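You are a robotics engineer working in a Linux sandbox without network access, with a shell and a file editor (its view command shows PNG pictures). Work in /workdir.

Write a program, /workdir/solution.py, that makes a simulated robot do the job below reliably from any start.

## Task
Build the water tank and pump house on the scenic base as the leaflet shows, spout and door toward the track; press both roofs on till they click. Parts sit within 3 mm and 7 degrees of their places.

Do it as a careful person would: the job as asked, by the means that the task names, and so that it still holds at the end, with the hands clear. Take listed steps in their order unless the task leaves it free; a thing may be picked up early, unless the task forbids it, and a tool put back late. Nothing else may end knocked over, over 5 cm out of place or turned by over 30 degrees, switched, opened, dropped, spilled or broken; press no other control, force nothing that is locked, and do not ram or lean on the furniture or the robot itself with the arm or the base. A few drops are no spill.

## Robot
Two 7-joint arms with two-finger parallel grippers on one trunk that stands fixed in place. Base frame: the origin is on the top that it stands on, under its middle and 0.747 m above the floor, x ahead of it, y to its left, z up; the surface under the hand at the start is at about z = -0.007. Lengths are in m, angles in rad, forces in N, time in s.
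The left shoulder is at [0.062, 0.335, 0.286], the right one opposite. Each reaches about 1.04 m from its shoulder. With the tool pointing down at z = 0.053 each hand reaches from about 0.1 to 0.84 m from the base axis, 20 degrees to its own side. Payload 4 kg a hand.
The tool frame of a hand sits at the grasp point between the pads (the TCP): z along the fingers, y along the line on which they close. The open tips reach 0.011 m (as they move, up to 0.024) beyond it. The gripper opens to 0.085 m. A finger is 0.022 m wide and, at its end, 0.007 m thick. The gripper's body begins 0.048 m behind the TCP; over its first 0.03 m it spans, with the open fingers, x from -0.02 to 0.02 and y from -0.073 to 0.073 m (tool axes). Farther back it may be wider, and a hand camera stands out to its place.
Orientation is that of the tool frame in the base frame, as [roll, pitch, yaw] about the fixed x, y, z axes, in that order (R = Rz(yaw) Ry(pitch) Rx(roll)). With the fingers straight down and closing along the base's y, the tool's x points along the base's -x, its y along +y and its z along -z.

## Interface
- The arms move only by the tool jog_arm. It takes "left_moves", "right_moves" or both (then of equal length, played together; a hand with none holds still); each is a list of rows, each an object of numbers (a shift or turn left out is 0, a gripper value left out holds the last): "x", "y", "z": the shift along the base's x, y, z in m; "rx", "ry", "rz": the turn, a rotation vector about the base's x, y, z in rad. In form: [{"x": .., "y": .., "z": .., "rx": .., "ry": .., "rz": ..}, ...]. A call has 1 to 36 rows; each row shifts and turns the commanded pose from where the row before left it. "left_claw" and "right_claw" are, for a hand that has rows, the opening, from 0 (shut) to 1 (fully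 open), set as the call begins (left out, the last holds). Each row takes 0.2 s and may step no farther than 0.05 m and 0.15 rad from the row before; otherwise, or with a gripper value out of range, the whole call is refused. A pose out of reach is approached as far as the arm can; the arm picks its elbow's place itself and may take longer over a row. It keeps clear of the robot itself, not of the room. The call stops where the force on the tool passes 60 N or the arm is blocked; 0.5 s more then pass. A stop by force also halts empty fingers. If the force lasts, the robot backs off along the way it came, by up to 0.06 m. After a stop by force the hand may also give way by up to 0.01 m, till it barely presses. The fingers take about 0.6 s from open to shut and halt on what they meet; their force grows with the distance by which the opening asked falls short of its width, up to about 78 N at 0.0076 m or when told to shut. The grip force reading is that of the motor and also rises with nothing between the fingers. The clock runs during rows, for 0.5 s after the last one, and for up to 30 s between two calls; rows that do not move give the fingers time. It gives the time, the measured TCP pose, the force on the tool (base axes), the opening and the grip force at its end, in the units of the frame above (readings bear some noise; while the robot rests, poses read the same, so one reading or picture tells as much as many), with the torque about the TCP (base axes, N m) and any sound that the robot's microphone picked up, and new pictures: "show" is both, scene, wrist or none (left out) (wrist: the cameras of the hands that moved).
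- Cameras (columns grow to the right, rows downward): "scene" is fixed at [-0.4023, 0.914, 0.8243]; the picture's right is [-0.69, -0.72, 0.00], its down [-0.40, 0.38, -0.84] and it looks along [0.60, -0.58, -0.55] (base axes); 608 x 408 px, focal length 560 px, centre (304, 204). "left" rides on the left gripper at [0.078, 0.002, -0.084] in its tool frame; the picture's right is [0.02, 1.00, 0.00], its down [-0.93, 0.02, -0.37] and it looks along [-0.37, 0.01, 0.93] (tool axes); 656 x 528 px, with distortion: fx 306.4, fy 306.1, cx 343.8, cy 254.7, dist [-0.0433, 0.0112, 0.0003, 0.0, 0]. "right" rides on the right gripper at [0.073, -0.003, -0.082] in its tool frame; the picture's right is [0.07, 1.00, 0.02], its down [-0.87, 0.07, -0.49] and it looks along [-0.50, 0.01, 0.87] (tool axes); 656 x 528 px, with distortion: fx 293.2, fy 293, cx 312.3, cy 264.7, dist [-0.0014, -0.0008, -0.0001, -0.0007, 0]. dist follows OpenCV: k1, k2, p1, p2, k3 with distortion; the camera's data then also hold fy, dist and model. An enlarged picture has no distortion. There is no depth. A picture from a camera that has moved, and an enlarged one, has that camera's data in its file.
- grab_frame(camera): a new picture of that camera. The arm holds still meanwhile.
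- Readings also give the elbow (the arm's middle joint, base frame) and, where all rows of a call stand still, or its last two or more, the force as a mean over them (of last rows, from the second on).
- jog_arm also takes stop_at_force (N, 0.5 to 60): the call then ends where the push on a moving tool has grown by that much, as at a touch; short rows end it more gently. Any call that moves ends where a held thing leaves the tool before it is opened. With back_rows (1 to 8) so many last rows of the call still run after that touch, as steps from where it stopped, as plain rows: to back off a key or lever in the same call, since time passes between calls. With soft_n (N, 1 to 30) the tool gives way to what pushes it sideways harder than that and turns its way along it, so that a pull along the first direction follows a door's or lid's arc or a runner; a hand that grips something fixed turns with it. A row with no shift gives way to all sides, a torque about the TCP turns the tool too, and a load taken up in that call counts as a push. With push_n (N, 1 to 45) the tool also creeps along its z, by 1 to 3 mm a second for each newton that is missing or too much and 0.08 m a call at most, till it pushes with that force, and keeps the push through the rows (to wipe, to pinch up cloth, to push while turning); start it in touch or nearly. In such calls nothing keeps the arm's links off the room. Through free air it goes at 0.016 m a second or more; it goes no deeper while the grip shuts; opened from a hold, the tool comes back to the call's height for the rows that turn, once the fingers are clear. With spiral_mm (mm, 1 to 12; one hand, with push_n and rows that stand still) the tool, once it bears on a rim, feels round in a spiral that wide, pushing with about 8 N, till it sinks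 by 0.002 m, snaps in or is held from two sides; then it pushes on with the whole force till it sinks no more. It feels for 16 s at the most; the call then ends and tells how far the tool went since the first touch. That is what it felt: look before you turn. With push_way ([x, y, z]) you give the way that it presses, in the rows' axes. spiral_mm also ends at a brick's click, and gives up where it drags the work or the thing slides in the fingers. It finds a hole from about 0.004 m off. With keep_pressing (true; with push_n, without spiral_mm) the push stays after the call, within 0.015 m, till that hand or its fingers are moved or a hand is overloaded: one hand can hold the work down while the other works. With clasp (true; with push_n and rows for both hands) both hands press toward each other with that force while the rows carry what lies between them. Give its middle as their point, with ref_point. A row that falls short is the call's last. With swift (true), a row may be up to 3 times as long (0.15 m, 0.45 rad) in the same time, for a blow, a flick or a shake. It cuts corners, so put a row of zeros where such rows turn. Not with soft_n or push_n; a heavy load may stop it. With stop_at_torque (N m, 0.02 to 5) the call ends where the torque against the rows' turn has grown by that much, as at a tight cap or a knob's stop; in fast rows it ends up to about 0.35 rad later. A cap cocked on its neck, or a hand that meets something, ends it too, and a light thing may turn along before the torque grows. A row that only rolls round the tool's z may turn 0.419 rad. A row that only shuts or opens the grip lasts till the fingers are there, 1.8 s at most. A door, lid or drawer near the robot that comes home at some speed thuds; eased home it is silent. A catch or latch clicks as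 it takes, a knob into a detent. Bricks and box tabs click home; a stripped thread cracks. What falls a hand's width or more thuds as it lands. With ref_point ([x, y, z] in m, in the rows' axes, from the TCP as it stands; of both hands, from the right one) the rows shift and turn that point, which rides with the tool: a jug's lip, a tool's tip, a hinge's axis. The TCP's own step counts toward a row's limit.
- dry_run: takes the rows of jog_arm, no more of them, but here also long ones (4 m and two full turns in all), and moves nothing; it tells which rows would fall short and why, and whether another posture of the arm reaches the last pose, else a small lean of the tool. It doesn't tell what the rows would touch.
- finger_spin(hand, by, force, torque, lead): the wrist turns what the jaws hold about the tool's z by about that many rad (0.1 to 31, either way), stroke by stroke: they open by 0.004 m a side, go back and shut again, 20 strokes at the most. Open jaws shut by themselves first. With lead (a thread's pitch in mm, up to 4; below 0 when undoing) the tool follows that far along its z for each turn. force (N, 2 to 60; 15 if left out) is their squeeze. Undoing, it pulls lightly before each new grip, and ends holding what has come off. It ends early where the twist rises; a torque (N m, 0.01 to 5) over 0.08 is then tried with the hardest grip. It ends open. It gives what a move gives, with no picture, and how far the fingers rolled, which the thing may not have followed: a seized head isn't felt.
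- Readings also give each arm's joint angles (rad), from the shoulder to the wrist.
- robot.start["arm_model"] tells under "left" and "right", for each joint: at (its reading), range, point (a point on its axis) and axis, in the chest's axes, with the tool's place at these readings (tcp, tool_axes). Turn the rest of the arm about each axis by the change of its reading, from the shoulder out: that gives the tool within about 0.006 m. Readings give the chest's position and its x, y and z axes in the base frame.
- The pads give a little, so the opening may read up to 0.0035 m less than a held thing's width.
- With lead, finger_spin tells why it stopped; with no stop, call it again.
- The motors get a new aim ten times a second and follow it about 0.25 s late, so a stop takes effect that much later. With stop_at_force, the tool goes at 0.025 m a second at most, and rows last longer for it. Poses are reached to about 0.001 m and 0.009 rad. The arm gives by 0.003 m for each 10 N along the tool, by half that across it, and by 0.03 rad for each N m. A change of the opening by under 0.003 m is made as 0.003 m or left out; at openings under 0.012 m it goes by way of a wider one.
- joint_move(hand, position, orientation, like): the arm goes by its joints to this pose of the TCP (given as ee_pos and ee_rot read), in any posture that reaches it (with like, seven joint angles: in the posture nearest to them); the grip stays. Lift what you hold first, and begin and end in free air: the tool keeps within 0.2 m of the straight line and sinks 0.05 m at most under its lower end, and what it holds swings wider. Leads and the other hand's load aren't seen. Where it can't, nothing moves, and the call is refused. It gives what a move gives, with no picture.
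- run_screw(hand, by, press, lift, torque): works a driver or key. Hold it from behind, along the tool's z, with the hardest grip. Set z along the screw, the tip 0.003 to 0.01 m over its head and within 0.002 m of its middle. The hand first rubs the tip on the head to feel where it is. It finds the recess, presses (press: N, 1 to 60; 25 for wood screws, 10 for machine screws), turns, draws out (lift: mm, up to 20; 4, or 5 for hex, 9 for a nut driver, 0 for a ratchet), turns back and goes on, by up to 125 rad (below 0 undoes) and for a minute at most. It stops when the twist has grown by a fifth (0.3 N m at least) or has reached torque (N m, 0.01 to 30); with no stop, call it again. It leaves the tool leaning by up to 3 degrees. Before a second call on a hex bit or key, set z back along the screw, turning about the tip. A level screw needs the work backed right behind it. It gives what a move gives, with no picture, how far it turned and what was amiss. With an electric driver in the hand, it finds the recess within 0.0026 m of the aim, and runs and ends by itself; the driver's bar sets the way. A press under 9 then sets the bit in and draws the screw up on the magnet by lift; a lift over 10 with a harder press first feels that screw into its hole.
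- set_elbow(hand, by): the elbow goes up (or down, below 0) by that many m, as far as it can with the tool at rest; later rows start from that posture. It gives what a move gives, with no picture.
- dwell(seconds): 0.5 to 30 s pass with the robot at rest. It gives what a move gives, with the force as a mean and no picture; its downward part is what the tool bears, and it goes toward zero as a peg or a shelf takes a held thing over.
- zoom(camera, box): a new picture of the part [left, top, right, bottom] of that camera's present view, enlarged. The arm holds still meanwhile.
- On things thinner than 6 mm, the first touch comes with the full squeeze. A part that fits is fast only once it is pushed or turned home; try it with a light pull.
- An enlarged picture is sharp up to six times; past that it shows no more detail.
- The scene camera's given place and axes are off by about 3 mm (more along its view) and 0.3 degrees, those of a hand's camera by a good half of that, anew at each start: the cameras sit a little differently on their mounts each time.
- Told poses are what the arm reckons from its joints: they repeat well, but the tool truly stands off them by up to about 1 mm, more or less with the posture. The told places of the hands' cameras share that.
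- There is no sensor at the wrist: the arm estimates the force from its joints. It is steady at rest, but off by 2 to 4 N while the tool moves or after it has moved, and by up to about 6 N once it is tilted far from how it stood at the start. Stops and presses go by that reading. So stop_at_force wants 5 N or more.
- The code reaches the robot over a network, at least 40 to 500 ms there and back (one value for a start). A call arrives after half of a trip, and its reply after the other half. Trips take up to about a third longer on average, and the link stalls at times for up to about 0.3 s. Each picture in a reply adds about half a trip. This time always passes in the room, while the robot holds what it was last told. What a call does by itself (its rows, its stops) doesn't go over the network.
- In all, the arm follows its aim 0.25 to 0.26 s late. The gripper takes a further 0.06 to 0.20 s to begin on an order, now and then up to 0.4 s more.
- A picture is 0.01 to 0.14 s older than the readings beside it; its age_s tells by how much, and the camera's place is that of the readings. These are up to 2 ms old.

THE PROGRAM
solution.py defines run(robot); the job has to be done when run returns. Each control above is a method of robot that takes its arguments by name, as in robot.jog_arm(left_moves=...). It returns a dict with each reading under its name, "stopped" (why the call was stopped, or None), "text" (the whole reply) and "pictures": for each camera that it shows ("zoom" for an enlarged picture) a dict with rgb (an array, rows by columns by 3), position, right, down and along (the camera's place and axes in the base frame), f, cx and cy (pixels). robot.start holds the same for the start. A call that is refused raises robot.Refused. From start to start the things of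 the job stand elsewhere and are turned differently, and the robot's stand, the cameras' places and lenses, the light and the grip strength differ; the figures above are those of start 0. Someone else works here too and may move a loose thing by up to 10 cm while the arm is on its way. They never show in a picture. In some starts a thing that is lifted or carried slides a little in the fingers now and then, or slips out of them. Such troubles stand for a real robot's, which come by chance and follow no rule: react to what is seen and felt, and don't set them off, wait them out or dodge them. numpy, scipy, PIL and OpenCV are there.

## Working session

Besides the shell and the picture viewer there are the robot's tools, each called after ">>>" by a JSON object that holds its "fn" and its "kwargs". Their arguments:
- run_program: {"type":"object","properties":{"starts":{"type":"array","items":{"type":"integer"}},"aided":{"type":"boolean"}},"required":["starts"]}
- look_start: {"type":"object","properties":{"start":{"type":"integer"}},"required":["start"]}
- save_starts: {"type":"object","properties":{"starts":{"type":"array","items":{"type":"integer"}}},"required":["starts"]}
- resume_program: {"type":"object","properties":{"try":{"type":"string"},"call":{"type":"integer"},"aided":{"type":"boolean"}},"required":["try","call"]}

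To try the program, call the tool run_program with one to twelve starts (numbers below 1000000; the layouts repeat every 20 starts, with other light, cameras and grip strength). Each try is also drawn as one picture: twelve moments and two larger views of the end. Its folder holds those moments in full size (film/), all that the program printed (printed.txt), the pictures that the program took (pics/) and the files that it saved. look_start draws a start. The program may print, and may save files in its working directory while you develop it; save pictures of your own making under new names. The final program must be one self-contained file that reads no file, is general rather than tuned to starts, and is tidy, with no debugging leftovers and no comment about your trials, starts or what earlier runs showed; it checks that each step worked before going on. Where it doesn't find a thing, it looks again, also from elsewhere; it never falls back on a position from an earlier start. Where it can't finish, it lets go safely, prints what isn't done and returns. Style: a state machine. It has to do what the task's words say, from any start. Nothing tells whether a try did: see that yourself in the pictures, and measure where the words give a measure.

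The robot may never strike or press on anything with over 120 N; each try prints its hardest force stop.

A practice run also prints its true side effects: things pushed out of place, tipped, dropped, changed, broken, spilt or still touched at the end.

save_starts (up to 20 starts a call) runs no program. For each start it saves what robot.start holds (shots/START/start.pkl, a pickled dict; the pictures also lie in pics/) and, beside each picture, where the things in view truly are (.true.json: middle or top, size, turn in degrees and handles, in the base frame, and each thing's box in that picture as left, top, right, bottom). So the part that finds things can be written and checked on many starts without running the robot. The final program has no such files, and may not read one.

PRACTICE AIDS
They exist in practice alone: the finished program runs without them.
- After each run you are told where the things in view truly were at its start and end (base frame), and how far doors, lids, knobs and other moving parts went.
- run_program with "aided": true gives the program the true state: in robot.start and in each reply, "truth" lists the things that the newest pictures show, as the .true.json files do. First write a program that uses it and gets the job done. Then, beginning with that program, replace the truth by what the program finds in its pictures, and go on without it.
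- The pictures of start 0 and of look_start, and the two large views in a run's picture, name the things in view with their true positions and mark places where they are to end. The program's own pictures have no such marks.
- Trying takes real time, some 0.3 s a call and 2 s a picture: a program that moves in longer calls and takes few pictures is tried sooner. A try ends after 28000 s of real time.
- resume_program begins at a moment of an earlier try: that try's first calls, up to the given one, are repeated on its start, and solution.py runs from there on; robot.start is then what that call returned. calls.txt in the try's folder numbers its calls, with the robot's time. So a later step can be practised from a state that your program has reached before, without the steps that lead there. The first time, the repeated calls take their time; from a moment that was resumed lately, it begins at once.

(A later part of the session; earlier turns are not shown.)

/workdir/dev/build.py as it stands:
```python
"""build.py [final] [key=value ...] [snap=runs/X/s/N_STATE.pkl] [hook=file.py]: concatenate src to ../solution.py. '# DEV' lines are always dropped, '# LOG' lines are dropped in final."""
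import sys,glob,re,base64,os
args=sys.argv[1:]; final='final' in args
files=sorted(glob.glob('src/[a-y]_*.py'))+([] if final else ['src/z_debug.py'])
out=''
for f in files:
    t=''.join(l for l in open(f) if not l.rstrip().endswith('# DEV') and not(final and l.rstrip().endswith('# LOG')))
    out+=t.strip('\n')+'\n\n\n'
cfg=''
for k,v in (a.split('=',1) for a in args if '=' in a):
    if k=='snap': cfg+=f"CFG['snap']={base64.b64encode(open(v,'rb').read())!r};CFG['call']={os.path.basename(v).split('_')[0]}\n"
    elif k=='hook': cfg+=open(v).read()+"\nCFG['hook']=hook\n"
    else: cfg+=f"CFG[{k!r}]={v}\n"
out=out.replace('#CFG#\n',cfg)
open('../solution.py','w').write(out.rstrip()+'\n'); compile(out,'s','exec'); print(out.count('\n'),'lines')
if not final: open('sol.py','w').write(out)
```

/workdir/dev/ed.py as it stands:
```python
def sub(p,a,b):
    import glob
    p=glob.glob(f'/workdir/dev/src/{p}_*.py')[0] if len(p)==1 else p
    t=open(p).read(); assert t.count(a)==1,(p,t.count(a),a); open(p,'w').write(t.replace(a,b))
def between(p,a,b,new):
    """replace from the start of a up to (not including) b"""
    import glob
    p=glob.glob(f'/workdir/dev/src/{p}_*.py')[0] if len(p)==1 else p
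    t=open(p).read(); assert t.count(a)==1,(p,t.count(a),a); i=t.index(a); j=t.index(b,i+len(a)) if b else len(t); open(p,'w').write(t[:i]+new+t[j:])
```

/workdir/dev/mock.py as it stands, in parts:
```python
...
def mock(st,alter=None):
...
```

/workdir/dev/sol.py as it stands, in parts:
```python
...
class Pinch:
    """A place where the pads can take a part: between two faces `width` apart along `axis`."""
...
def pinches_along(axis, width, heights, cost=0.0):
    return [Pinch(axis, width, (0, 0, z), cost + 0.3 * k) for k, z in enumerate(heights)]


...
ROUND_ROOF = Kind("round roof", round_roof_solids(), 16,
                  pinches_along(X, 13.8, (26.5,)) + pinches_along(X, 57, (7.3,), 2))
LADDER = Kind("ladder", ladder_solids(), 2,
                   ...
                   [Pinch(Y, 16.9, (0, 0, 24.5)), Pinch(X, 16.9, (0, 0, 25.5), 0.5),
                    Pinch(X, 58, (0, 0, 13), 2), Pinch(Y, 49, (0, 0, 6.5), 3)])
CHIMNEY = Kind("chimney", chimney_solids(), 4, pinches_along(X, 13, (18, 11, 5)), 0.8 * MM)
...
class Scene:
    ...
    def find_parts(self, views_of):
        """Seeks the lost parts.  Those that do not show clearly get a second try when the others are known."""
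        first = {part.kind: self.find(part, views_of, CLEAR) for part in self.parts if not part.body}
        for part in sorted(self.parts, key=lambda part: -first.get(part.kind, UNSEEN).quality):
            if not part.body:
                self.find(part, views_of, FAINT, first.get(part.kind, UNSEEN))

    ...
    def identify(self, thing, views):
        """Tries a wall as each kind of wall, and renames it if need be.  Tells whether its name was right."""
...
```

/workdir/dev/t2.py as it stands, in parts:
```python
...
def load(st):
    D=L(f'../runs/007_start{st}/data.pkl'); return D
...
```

```bash
cd /workdir/dev; sed -n '/^def platform_solids/,/^def ladder_solids/p' src/b_kit.py | grep -v '^$' | cut -c1-140
```

```text
def platform_solids():
    return [box(55, 58, (5, 8.4), "timber"), box(54.9, 57.9, (8, 8.45), "deck"),
            *socket(55, 58, 2.4, (5, 0), 1.2, "timber"), *socket(37.5, 37.5, 2.2, (8.4, 12.4), 1.2, "timber")]
def plank_solids():
    return [box(24, (y, y + 0.6), (8.3, 8.4), "deck") for y in np.arange(-12, 12, 1.2)]
def spout_solids():
    return [box(10, (-29.1, -24), (5.2, 11.2), "black"),
            rod((0, -28.8, 8.1), (0, -41.3, 37.2), (2.7, 1.8), "zinc", 12)]
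def tank_solids():
    angles = np.linspace(0, 2 * np.pi, 33)
    rim = [Solid([(r * np.cos(a), r * np.sin(a), z) for r in (23.2, 26.2) for z in (38, 48) for a in pair], "red")
           for pair in itertools.pairwise(angles)]
    return [block(32.4, 32.4, (0, 4.6), "timber", foot=0.8), lathe([(26.2, 4.6), (26.2, 38)], "red"), *rim,
            lathe([(23.1, 37), (23.1, 38.2)]), *spout_solids()]
def round_roof_solids():
    return [lathe([(21.2, 0), (22.7, 1.5), (22.7, 6)], "plug"),
            lathe([(28.5, 6), (28.5, 8.6), (6.4, 18.1)], "green"), lathe([(6.4, 18), (6.4, 26.6)], sides=16),
            lathe([(7, 26.6), (0.3, 30.1)], "green", 16)]
def ladder_solids(blurred=False):
```

```bash
cd /workdir/dev; cat > /tmp/e.py <<'E'
from ed import *
sub('b','pinches_along(X, 13.8, (26.5,)) + pinches_along(X, 57, (7.3,), 2))','[Pinch(X, 13.8, (0, 0, 26.5)), Pinch(X, 57, (0, 0, 7.3), 2), Pinch(X, 45.4, (0, 0, 3), 2)])')
sub('b','Pinch(X, 58, (0, 0, 13), 2), Pinch(Y, 49, (0, 0, 6.5), 3)])','Pinch(X, 58, (0, 0, 13), 2), Pinch(Y, 49, (0, 0, 6.5), 3),\n                    Pinch(X, 44, (0, 0, 2.4), 2), Pinch(X, 44, (0, 12, 2.4), 2), Pinch(Y, 32, (0, 0, 2.4), 2)])')
E
./py /tmp/e.py; python build.py limit=6000; ./py poses.py 72 1000 & ./py poses.py 47 1000; ./py mock.py 0 | tail -c 60; wait; (for i in $(seq 60); do sleep 20; free -m | sed -n 2p; ps aux | grep -c python; done > /tmp/mem.txt 2>&1 &)
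```

```text
2214 lines
47 round roof [-0.6  0.1  0.8] table 14 [26. 22.]  | l c5.5 w57+12 z14 o4 t150 HANDOVER 70s
0 56s 16 OK []
72 gabled roof [-0.  -0.8  0.7] base 8 [31. -4.]  | r c15.1 w44+12 z6 o17 t180 HANDOVER 127s
```

>>> {"fn": "run_program", "kwargs": {"starts": [10,19,112,115,117,108], "aided": true}}

```text
start 10: the program ran to its end; ended at 1451 s after 721 calls; force stops 0; side effects: none; picture: runs/015_start10/film.png
truly, at the start (base frame, m): scenic base middle [0.323, 0.01, 0.023], turned -90.0 degrees; red pipe casing middle [0.197, 0.44, 0.021], turned 53.0 degrees; timber frame middle [0.253, 0.391, 0.027], turned 90.0 degrees; timber frame middle [0.258, 0.359, 0.027], turned 90.0 degrees; tank platform middle [0.342, 0.429, 0.007], turned 52.0 degrees; water tank middle [0.352, 0.223, 0.025], turned 37.0 degrees; white model ladder middle [0.252, 0.238, 0.049], turned -90.0 degrees; door wall middle [0.218, -0.221, 0.019], turned -179.0 degrees; two-window wall middle [0.255, -0.207, 0.019], turned 82.0 degrees; end wall middle [0.229, -0.295, 0.019], turned 177.0 degrees; end wall middle [0.237, -0.325, 0.019], turned 72.0 degrees; brick chimney middle [0.267, -0.32, 0.013], turned -36.0 degrees; round green roof middle [0.329, -0.202, 0.017], turned 56.0 degrees; grey gabled roof middle [0.314, 0.328, 0.015], turned 20.0 degrees; water stop leaflet middle [0.532, 0.057, 0.13], turned -89.0 degrees; pump house parts board middle [0.263, -0.267, 0.007], turned -93.0 degrees
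truly, at the end (base frame, m): scenic base middle [0.323, 0.009, 0.023], turned -90.0 degrees; red pipe casing middle [0.336, 0.066, 0.039], turned 0.0 degrees; timber frame middle [0.336, 0.046, 0.04], turned -90.0 degrees; timber frame middle [0.336, 0.087, 0.04], turned 90.0 degrees; tank platform middle [0.337, 0.067, 0.065], turned -90.0 degrees; water tank middle [0.329, 0.067, 0.089], turned -90.0 degrees; white model ladder middle [0.335, 0.031, 0.062], turned -90.0 degrees; door wall middle [0.324, -0.057, 0.032], turned 90.0 degrees; two-window wall middle [0.358, -0.058, 0.032], turned 90.0 degrees; end wall middle [0.341, -0.035, 0.032], turned 0.0 degrees; end wall middle [0.341, -0.081, 0.032], turned -180.0 degrees; brick chimney middle [0.341, -0.058, 0.074], turned -90.0 degrees; round green roof middle [0.337, 0.067, 0.119], turned 64.0 degrees; grey gabled roof middle [0.341, -0.058, 0.056], turned -90.0 degrees; water tank parts board middle [0.294, 0.31, 0.004], turned -90.0 degrees; pump house parts board middle [0.263, -0.266, 0.007], turned -92.0 degrees
inspect: something has been moved
The water tank and the pump house are built.
real 1978 s, cpu 388 s, 214 pictures, 958 MB

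start 19: the program ran to its end; ended at 1104 s after 589 calls; force stops 0; side effects: none; picture: runs/015_start19/film.png
truly, at the start (base frame, m): scenic base middle [0.402, -0.041, 0.019], turned -77.0 degrees; red pipe casing middle [0.19, 0.273, 0.017], turned 50.0 degrees; timber frame middle [0.266, 0.303, 0.023], turned 119.0 degrees; timber frame middle [0.254, 0.257, 0.023], turned 103.0 degrees; tank platform middle [0.311, 0.369, 0.003], turned -101.0 degrees; water tank middle [0.359, 0.272, 0.021], turned 49.0 degrees; white model ladder middle [0.285, 0.17, 0.045], turned -76.0 degrees; door wall middle [0.42, -0.264, 0.015], turned 33.0 degrees; two-window wall middle [0.375, -0.264, 0.015], turned -118.0 degrees; end wall middle [0.419, -0.323, 0.015], turned 101.0 degrees; end wall middle [0.426, -0.368, 0.015], turned -134.0 degrees; brick chimney middle [0.492, -0.361, 0.009], turned -162.0 degrees; round green roof middle [0.361, 0.16, 0.012], turned -114.0 degrees; grey gabled roof middle [0.477, -0.272, 0.01], turned -17.0 degrees; water stop leaflet middle [0.636, -0.059, 0.126], turned -74.0 degrees; pump house parts board middle [0.443, -0.298, 0.003], turned -82.0 degrees
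truly, at the end (base frame, m): scenic base middle [0.402, -0.041, 0.019], turned -77.0 degrees; red pipe casing middle [0.402, 0.018, 0.035], turned 13.0 degrees; timber frame middle [0.407, -0.002, 0.035], turned 103.0 degrees; timber frame middle [0.398, 0.038, 0.035], turned 103.0 degrees; tank platform middle [0.402, 0.018, 0.06], turned 103.0 degrees; water tank middle [0.394, 0.017, 0.085], turned -77.0 degrees; white model ladder middle [0.41, -0.017, 0.058], turned -77.0 degrees; door wall middle [0.419, -0.105, 0.028], turned 103.0 degrees; two-window wall middle [0.452, -0.097, 0.028], turned -77.0 degrees; end wall middle [0.43, -0.079, 0.028], turned -167.0 degrees; brick chimney middle [0.435, -0.101, 0.07], turned -167.0 degrees; round green roof middle [0.402, 0.019, 0.115], turned -118.0 degrees; grey gabled roof middle [0.435, -0.101, 0.052], turned 103.0 degrees; pump house parts board middle [0.443, -0.298, 0.003], turned -82.0 degrees; water tank parts board middle [0.308, 0.25, 0.0], turned -76.0 degrees
The water tank and the pump house are built.
real 1472 s, cpu 241 s, 178 pictures, 722 MB

start 112: the program ran to its end; ended at 1733 s after 752 calls; force stops 0; side effects: none; picture: runs/015_start112/film.png
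truly, at the start (base frame, m): scenic base middle [0.332, -0.063, 0.02], turned -105.0 degrees; red pipe casing middle [0.378, 0.373, 0.018], turned -77.0 degrees; timber frame middle [0.358, 0.331, 0.024], turned 75.0 degrees; timber frame middle [0.345, 0.283, 0.024], turned 75.0 degrees; tank platform middle [0.446, 0.282, 0.005], turned 14.0 degrees; water tank middle [0.401, 0.125, 0.022], turned -68.0 degrees; white model ladder middle [0.316, 0.171, 0.048], turned -105.0 degrees; end wall middle [0.209, -0.335, 0.016], turned -112.0 degrees; round green roof middle [0.423, 0.193, 0.013], turned -179.0 degrees; grey gabled roof middle [0.311, -0.273, 0.011], turned -14.0 degrees; water stop leaflet middle [0.533, -0.083, 0.125], turned -103.0 degrees; water tank parts board middle [0.379, 0.235, 0.0], turned -105.0 degrees; pump house parts board middle [0.242, -0.322, 0.003], turned -110.0 degrees
truly, at the end (base frame, m): scenic base middle [0.332, -0.063, 0.02], turned -105.0 degrees; red pipe casing middle [0.361, -0.007, 0.038], turned -105.0 degrees; timber frame middle [0.356, -0.028, 0.038], turned -105.0 degrees; timber frame middle [0.367, 0.014, 0.038], turned -105.0 degrees; tank platform middle [0.362, -0.007, 0.065], turned -105.0 degrees; water tank middle [0.354, -0.005, 0.091], turned -105.0 degrees; white model ladder middle [0.317, 0.171, 0.048], turned -105.0 degrees; door wall middle [0.249, -0.264, 0.016], turned -158.0 degrees; two-window wall middle [0.21, -0.262, 0.016], turned -100.0 degrees; end wall middle [0.209, -0.335, 0.016], turned -112.0 degrees; end wall middle [0.186, -0.394, 0.016], turned -49.0 degrees; brick chimney middle [0.232, -0.227, 0.01], turned -83.0 degrees; round green roof middle [0.363, -0.008, 0.124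], turned 149.0 degrees; grey gabled roof middle [0.311, -0.273, 0.011], turned -14.0 degrees; pump house parts board middle [0.242, -0.322, 0.003], turned -110.0 degrees; water tank parts board middle [0.379, 0.235, 0.0], turned -105.0 degrees
check: the round roof does not sit in its place
inspect: something has been moved
inspect: something has been moved
inspect: something has been moved
survey: the round roof was not found
survey: the round roof was not found
survey: the round roof was not found
survey: the round roof was not found
survey: the round roof was not found
survey: the round roof was not found
Not done: round roof, ladder, door wall, two-window wall, end wall, end wall, gabled roof, chimney
real 2221 s, cpu 671 s, 356 pictures, 906 MB

start 115: the program ran to its end; ended at 1413 s after 751 calls; force stops 0; side effects: none; picture: runs/015_start115/film.png
truly, at the start (base frame, m): scenic base middle [0.31, -0.042, 0.018], turned -91.0 degrees; red pipe casing middle [0.205, 0.26, 0.021], turned -158.0 degrees; timber frame middle [0.242, 0.342, 0.021], turned 89.0 degrees; timber frame middle [0.23, 0.309, 0.021], turned 88.0 degrees; tank platform middle [0.318, 0.332, 0.003], turned -101.0 degrees; water tank middle [0.329, 0.235, 0.019], turned -38.0 degrees; white model ladder middle [0.24, 0.185, 0.044], turned -91.0 degrees; door wall middle [0.251, -0.277, 0.014], turned -19.0 degrees; two-window wall middle [0.221, -0.253, 0.014], turned -164.0 degrees; end wall middle [0.207, -0.316, 0.014], turned 34.0 degrees; end wall middle [0.192, -0.368, 0.014], turned -93.0 degrees; brick chimney middle [0.268, -0.428, 0.008], turned 74.0 degrees; round green roof middle [0.345, 0.15, 0.011], turned -87.0 degrees; grey gabled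 roof middle [0.316, -0.252, 0.009], turned 21.0 degrees; water stop leaflet middle [0.542, 0.006, 0.124], turned -91.0 degrees; water tank parts board middle [0.284, 0.258, -0.002], turned -91.0 degrees
truly, at the end (base frame, m): scenic base middle [0.311, -0.042, 0.018], turned -91.0 degrees; red pipe casing middle [0.325, 0.017, 0.034], turned 90.0 degrees; timber frame middle [0.324, -0.004, 0.035], turned -91.0 degrees; timber frame middle [0.325, 0.037, 0.035], turned 90.0 degrees; tank platform middle [0.324, 0.016, 0.06], turned 90.0 degrees; water tank middle [0.316, 0.015, 0.085], turned -90.0 degrees; white model ladder middle [0.324, -0.02, 0.057], turned -91.0 degrees; door wall middle [0.312, -0.11, 0.027], turned -90.0 degrees; end wall middle [0.329, -0.134, 0.027], turned 179.0 degrees; brick chimney middle [0.329, -0.111, 0.07], turned 179.0 degrees; round green roof middle [0.325, 0.015, 0.116], turned -103.0 degrees; grey gabled roof middle [0.329, -0.111, 0.052], turned 90.0 degrees; pump house parts board middle [0.237, -0.316, 0.001], turned -117.0 degrees; water tank parts board middle [0.284, 0.258, -0.002], turned -91.0 degrees
carry: stopped (left hand): the held thing left the tool; the commanded pose is now the measured one
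viewpoint: there is no clear way
take: stopped in row 2 (right hand): the held thing left the tool; the commanded pose is now the measured one
carry: stopped (right hand): the held thing left the tool; the commanded pose is now the measured one
The water tank and the pump house are built.
real 1916 s, cpu 380 s, 239 pictures, 727 MB

start 117: the program ran to its end; ended at 1706 s after 801 calls; force stops 0; side effects: none; picture: runs/015_start117/film.png
truly, at the start (base frame, m): scenic base middle [0.348, -0.043, 0.018], turned -101.0 degrees; red pipe casing middle [0.276, 0.291, 0.016], turned -65.0 degrees; timber frame middle [0.351, 0.346, 0.022], turned 79.0 degrees; timber frame middle [0.335, 0.317, 0.022], turned 78.0 degrees; tank platform middle [0.447, 0.374, 0.002], turned -58.0 degrees; water tank middle [0.402, 0.241, 0.02], turned -142.0 degrees; white model ladder middle [0.321, 0.194, 0.045], turned -101.0 degrees; door wall middle [0.215, -0.277, 0.014], turned -140.0 degrees; two-window wall middle [0.244, -0.282, 0.014], turned 21.0 degrees; end wall middle [0.228, -0.343, 0.014], turned -127.0 degrees; end wall middle [0.21, -0.399, 0.014], turned -89.0 degrees; brick chimney middle [0.22, -0.313, 0.009], turned 68.0 degrees; round green roof middle [0.445, 0.135, 0.01], turned 167.0 degrees; grey gabled roof middle [0.274, -0.411, 0.01], turned -28.0 degrees; water stop leaflet middle [0.563, -0.108, 0.125], turned -100.0 degrees; water tank parts board middle [0.376, 0.257, -0.001], turned -101.0 degrees
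truly, at the end (base frame, m): scenic base middle [0.348, -0.043, 0.018], turned -101.0 degrees; red pipe casing middle [0.372, 0.011, 0.035], turned -101.0 degrees; timber frame middle [0.369, -0.009, 0.035], turned -101.0 degrees; timber frame middle [0.376, 0.031, 0.035], turned -101.0 degrees; tank platform middle [0.373, 0.011, 0.06], turned -100.0 degrees; water tank middle [0.364, 0.012, 0.085], turned -100.0 degrees; white model ladder middle [0.366, -0.024, 0.058], turned -101.0 degrees; door wall middle [0.337, -0.11, 0.028], turned -101.0 degrees; end wall middle [0.358, -0.09, 0.028], turned -10.0 degrees; end wall middle [0.35, -0.136, 0.028], turned -11.0 degrees; brick chimney middle [0.354, -0.113, 0.07], turned -11.0 degrees; round green roof middle [0.373, 0.01, 0.116], turned 125.0 degrees; grey gabled roof middle [0.354, -0.113, 0.052], turned 79.0 degrees; pump house parts board middle [0.251, -0.328, 0.002], turned -95.0 degrees; water tank parts board middle [0.377, 0.257, -0.001], turned -101.0 degrees; water stop leaflet middle [0.563, -0.108, 0.125], turned -100.0 degrees
take: the round roof is no longer where it was
inspect: the round roof is not where it seemed to be
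carry: stopped in row 5 (right hand): the held thing left the tool; the commanded pose is now the measured one
The water tank and the pump house are built.
real 2046 s, cpu 358 s, 245 pictures, 802 MB

start 108: the program did not end by itself; ended at 146 s after 84 calls; force stops 0; side effects: none; picture: runs/015_start108/film.png
truly, at the start (base frame, m): scenic base middle [0.35, 0.032, 0.025], turned -87.0 degrees; red pipe casing middle [0.216, 0.331, 0.028], turned 36.0 degrees; timber frame middle [0.253, 0.414, 0.029], turned 93.0 degrees; timber frame middle [0.238, 0.376, 0.029], turned 94.0 degrees; tank platform middle [0.331, 0.41, 0.009], turned 165.0 degrees; water tank middle [0.339, 0.32, 0.027], turned -64.0 degrees; white model ladder middle [0.263, 0.249, 0.052], turned -87.0 degrees; door wall middle [0.295, -0.222, 0.02], turned 156.0 degrees; two-window wall middle [0.349, -0.217, 0.02], turned 90.0 degrees; end wall middle [0.301, -0.304, 0.02], turned -127.0 degrees; end wall middle [0.313, -0.318, 0.02], turned 48.0 degrees; brick chimney middle [0.366, -0.311, 0.014], turned -21.0 degrees; round green roof middle [0.35, 0.254, 0.018], turned 97.0 degrees; grey gabled roof middle [0.401, -0.233, 0.016], turned -47.0 degrees; water stop leaflet middle [0.566, 0.096, 0.129], turned -82.0 degrees; water tank parts board middle [0.303, 0.329, 0.004], turned -87.0 degrees
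truly, at the end (base frame, m): scenic base middle [0.35, 0.032, 0.025], turned -87.0 degrees; red pipe casing middle [0.216, 0.331, 0.028], turned 36.0 degrees; timber frame middle [0.253, 0.414, 0.029], turned 93.0 degrees; timber frame middle [0.238, 0.376, 0.029], turned 94.0 degrees; tank platform middle [0.331, 0.41, 0.009], turned 165.0 degrees; water tank middle [0.339, 0.32, 0.027], turned -64.0 degrees; white model ladder middle [0.263, 0.249, 0.052], turned -87.0 degrees; door wall middle [0.295, -0.222, 0.02], turned 156.0 degrees; two-window wall middle [0.349, -0.217, 0.02], turned 90.0 degrees; end wall middle [0.301, -0.304, 0.02], turned -127.0 degrees; end wall middle [0.313, -0.318, 0.02], turned 48.0 degrees; brick chimney middle [0.366, -0.311, 0.014], turned -21.0 degrees; round green roof middle [0.35, 0.254, 0.018], turned 97.0 degrees; grey gabled roof middle [0.401, -0.233, 0.016], turned -47.0 degrees; water tank parts board middle [0.303, 0.329, 0.004], turned -87.0 degrees; pump house parts board middle [0.347, -0.262, 0.008], turned -94.0 degrees
```

```bash
cd /workdir/runs; paste - - < /tmp/mem.txt | awk '{printf "%s/%s ", $3,$8}'; echo; tail -3 015_start108/log.txt | cut -c1-150; grep -n "^PLAN.*round roof" 015_start112/log.txt | head -1; sed -n '/^PLAN.*round roof/,$p' 015_start112/log.txt | grep -v " joi \|claw" | head -75 | cut -c1-165
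```

```text
489/10 742/18 895/26 843/26 1172/26 1401/26 2086/26 2238/26 3525/26 3638/26 3789/26 3816/26 3163/22 3522/22 3496/22 3642/22 3149/22 3454/22 3527/22 3558/22 3319/22 3306/22 3476/22 3102/22 2930/22 2978/22 2910/22 2891/22 2909/22 2918/22 2950/22 2956/22 2960/22 2968/22 2970/22 2973/22 2977/22 2983/22 2988/22 3001/22 3019/22 3035/22 3038/22 3045/22 3050/22 3051/21 3050/22 3085/22 3162/22 3066/22 3067/22 3069/22 3067/22 3069/22 3060/22 3073/22 3084/22 3079/22 3090/22 3090/22 
  m10 sight tank platform g30000 p19+12 q=0.73 0.69 0.65  err [ 0.6  1.  -1.1] yaw -0.6 tilt 1/0
  m11 sight tank platform g42 p19+12 q=0.70 0.70 0.66  err [ 0.6  1.  -1.2] yaw -0.5 tilt 1/0
  m12 sight tank platform g1 p19+12 q=0.70 0.70 0.70 moved [0. 0. 0.] [-0.  0. -0.] err [ 0.6  1.  -1.2] yaw -0.5 tilt 1/0
315:PLAN call 286 t=612 real=875 round roof
PLAN call 286 t=612 real=875 round roof
  # l c0.1 w14+12 z19 o0 t0
TAKE call 286 t=612 real=876 round roof
  m106 sight round roof g1 p96+1 q=0.87 0.87 moved [0.1 0.1 0.6] [-0.1 -0.2 -0.1] err [0.7 0.3 1.4] yaw -6.5 tilt 0/0
    291 jog l [ -0.1   0.1 -24.5] stop_at_force=12.00 -> [423.2 192.1  63.1] F[-1.4 -0.5  1.1] w25.8 g0   
    292 jog l [  0.5   0.2 -19.4] stop_at_force=8.00 -> [424.8 191.7  44.5] F[1.2 0.4 0.6] w25.8 g0   
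    295 jog l [ 0.  0. 40.] stop_at_force=12.00 -> [424.2 192.   85.1] F[ 0.1 -0.6  0.2] w13.7 g33   
CARRY call 295 t=632 real=889 round roof
    296 jog l [ 0.  0. 75.] stop_at_force=12.00 -> [424.1 192.1 159.8] F[ 0.1 -1.1  1.1] w13.7 g32   
    298 jog r [ 0.  0. 84.] stop_at_force=12.00 -> [ 359.5 -359.6  364.3] F[-0.7  1.   0.8] w85.1 g0   
    300 jog r [   0.3    0.1 -105.3] stop_at_force=12.00 -> [258.9 -80.2 258.3] F[1.6 0.9 1. ] w85.1 g0   
  m107 sight scenic base g1 p98+1 q=0.66 0.64 0.64 0.64 moved [-3.7  0.3  0.2] [-0.  -0.   0.5] err [-1.5 -0.4  1.8] yaw 1.2 tilt 0/0
  m108 sight round roof g1 p97+2 q=0.79 0.79 moved [-0.4  1.  -1.2] [0.2 0.4 0.7] err [ 0.4 -0.3  1.1] yaw -6.1 tilt 0/0
ALIGN call 304 t=660 real=924 round roof
    305 jog l [-4.  -0.6  0. ] stop_at_force=12.00 -> [358.6  -8.1 181. ] F[-0.2 -0.9  2.7] w13.7 g33   
    306 jog l [  0.2   0.3 -15. ] stop_at_force=12.00 -> [358.6  -8.  165.9] F[ 0.4 -0.8  1.2] w13.7 g33   
  m109 register water tank g1 p99+1 q=0.62 moved [ 4.1 -1.   0. ] [ 0.  0. -0.] err [0.7 0.1 1.7] yaw 0.2 tilt 0/0
  m110 register water tank g1 p100+1 q=0.63 moved [ 3.5 -1.8 -0.9] [-0.  0.  0.] err [ 0.1 -0.6  0.8] yaw 0.2 tilt 0/0
  m111 sight round roof g1 p99+2 q=0.82 0.82 0.81 moved [-0.2  0.3  0.3] [ 0.   0.  -0.1] err [0.4 0.3 1. ] yaw -6.2 tilt 0/0
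  # miss 4.6
    310 jog l [ 4.4 -1.1 -0.5] stop_at_force=12.00 -> [363.9  -9.2 165.3] F[-0.3 -0.9  1.4] w13.7 g33   
  m112 register water tank g1 p101+1 q=0.58 moved [ 0.3 -0.3  0.8] [0. 0. 0.] err [ 0.9 -0.2  2.5] yaw 0.2 tilt 0/0
  m113 register water tank g1 p102+1 q=0.64 moved [-0.6 -0.8 -0.9] [-0.  0.  0.] err [ 0.  -0.6  0.9] yaw 0.2 tilt 0/0
  m114 sight round roof g1 p101+2 q=0.76 0.76 0.76 moved [ 0.4 -0.4  1.3] [ 0.1  0.1 -0.1] err [ 0.8 -0.2  2.2] yaw -6.6 tilt 0/0
  # miss 0.9
    314 jog l [-0.8  0.1  0.1] stop_at_force=12.00 -> [362.2  -8.4 165.1] F[0.3 0.6 2.1] w13.7 g33   
INSERT call 314 t=675 real=940 round roof
    315 jog l [  0.8  -0.5 -10.9] stop_at_force=8.00 -> [363.5 -10.  156.4] F[-0.3 -0.2  6.4] w13.7 g32   
  # short 1.2
PRESS call 315 t=678 real=944 round roof
    316 jog l [  0.   0. -25.] stop_at_force=15.00 -> [363.3 -10.4 156.4] F[ 1.9 -0.2  2.2] w13.7 g33  in row 14 (left hand): the force on the tool changed by as muc
  # press 15.0 1.2
    317 jog l [  0.   0. -25.] stop_at_force=25.00 -> [363.5 -10.5 156.3] F[-0.7  0.   1.6] w13.7 g33  in row 19 (left hand): the force on the tool changed by as muc
  # press 25.0 1.1
    318 jog l [  0.   0. -25.] stop_at_force=35.00 -> [364.1 -12.9 150.4] F[-1.1  1.8  3.8] w13.7 g33 heard: snap in row 36 (left hand): the force on the tool change
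  # press 35.0 -4.8
RELEASE call 318 t=694 real=972 round roof
    320 jog l [-0.8  1.1 45. ]  -> [363.8 -12.1 195. ] F[ 0.9 -1.9  0.9] w18.2 g0   
CHECK call 320 t=697 real=976 round roof
  m115 register water tank g1 p103+1 q=0.47 moved [0.4 0.1 1.1] [-0. -0.  0.] err [ 1.3 -1.   3.6] yaw 1.2 tilt 0/0
  m116 register water tank g1 p104+1 q=0.59 moved [-1.2 -0.6  0.5] [-0. -0. -0.] err [-0.3 -1.8  3. ] yaw 1.2 tilt 0/0
  m117 sight round roof g1 p103+2 q=0.83 0.62 moved [ 0.   0.2 -1.9] [-0.2  0.1 -0.8] err [0.4 0.2 1.5] yaw -6.0 tilt 0/0
  # check q0.83 [ 0.   0.2 -1.9] 0.8
SUM round roof | l c0.1 w14+12 z19 o0 t0 | miss 4.6 | miss 0.9 | short 1.2 | press 15.0 1.2 | press 25.0 1.1 | press 35.0 -4.8 | check q0.83 [ 0.   0.2 -1.9] 0.8
  m118 register water tank g1 p105+1 q=0.59 moved [-1.7  3.  -0.5] [ 0.  0. -0.] err [-0.4  1.9  3.1] yaw 1.2 tilt 0/0
  m119 register water tank g1 p106+1 q=0.53 moved [-2.  -1.4  0.4] [-0. -0. -0.] err [-0.7 -2.4  4. ] yaw 1.2 tilt 0/0
  m120 sight round roof g1 p105+2 q=0.69 0.69 0.67 0.55 moved [-0.1  0.  -2.1] [-0.7  0.2 -0.4] err [-1.4  3.   0.9] yaw -5.7 tilt 1/0
  # check q0.69 [-0.1  0.  -2.1] 0.9
SUM round roof | check q0.69 [-0.1  0.  -2.1] 0.9
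RECOVER call 331 t=712 real=990 round roof
    333 jog l   -> [310.2  76.6 259.7] F[ 0.1 -0.5 -1.5] w85.1 g0   
CHOOSE call 333 t=717 real=993 round roof
INSPECT call 333 t=717 real=993 round roof
  m121 sight round roof g36 p107+2 q=0.57 0.55  err [-1.1 -0.6  1.8] yaw -6.0 tilt 1/0
  m122 sight round roof g42 p107+3 q=0.77  err [ 0.5  0.3 -0.2] yaw -4.5 tilt 0/0
  m123 sight scenic base g1 p110+1 q=0.63 0.63 0.29 moved [-1.3 -0.4 -1.9] [ 0.   0.  -0.6] err [0.2 1.  1.2] yaw 0.6 tilt 0/0
  m124 sight tank parts board g1 p110+1 q=0.67 0.67 0.67 0.67 moved [-0.6  1.5 -1.4] [-0.   0.   0.1] err [ 1.5  1.1 -0.7] yaw 0.4 tilt 0/0
  m125 sight gabled roof g1 p110+1 q=0.71 0.71 0.71 moved [ 1.1  2.9 -0.4] [ 0. -0. -0.] err [ 0.6  0.5 -0.2] yaw 0.2 tilt 0/0
  m126 sight door wall g1 p110+1 q=0.62 0.62 0.62 0.62 moved [-0.3  0.3  0. ] [-0.   0.  -0.4] err [0.  0.4 0.2] yaw -0.5 tilt 0/0
  m127 sight ladder g1 p110+1 q=0.36 0.35 0.35 moved [ 0.6  0.3 -0.1] [ 0.   0.  -1.8] err [0.3 0.5 0.5] yaw -2.5 tilt 0/0
  m128 sight chimney g1 p110+1 q=0.62 0.62 0.62 0.62 moved [-0.3 -0.3  0.1] [ 0.   0.  -0.3] err [ 0.5  0.1 -0.4] yaw -1.0 tilt 1/0
RECOVER call 344 t=753 real=1025 round roof
    346 jog r   -> [387.1 -20.3 263. ] F[0.4 0.1 1.1] w85.1 g0   
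SURVEY call 346 t=761 real=1028 round roof
  m129 sight ladder g1 p111+12 q=0.68 0.68 0.68 0.60 moved [ 0.2 -1.1  0.5] [ 0.1 -0.3  0.4] err [-0.3 -0.3 -0.1] yaw 0.7 tilt 0/0
CHOOSE call 365 t=787 real=1059 round roof
INSPECT call 365 t=787 real=1059 round roof
  m130 sight round roof g36 p123+2 q=0.77 0.76  err [ 0.4  0.3 -0.3] yaw -5.0 tilt 0/0
  m131 sight tank parts board g1 p125+1 q=0.72 0.72 0.72 moved [-0.6 -1.7  0.3] [ 0.  0. -0.] err [ 1.  -0.5 -0.5] yaw 0.3 tilt 0/0
  m132 sight ladder g1 p125+1 q=0.32 0.31 0.31 0.28 moved [0.9 2.  0.3] [-0.   0.  -0.2] err [0.6 1.7 0.2] yaw 0.5 tilt 0/0
RECOVER call 373 t=817 real=1080 round roof
    375 jog r   -> [334.8 -16.7 260.2] F[0.1 0.9 0.1] w85.1 g0   
SURVEY call 375 t=822 real=1082 round roof
  m133 sight ladder g1 p126+12 q=0.68 0.68 0.68 0.68 moved [0.7 0.6 0.1] [ 0.1 -0.3 -0. ] err [-0.4 -0.3 -0.2] yaw 0.3 tilt 0/0
CHOOSE call 394 t=849 real=1112 round roof
```

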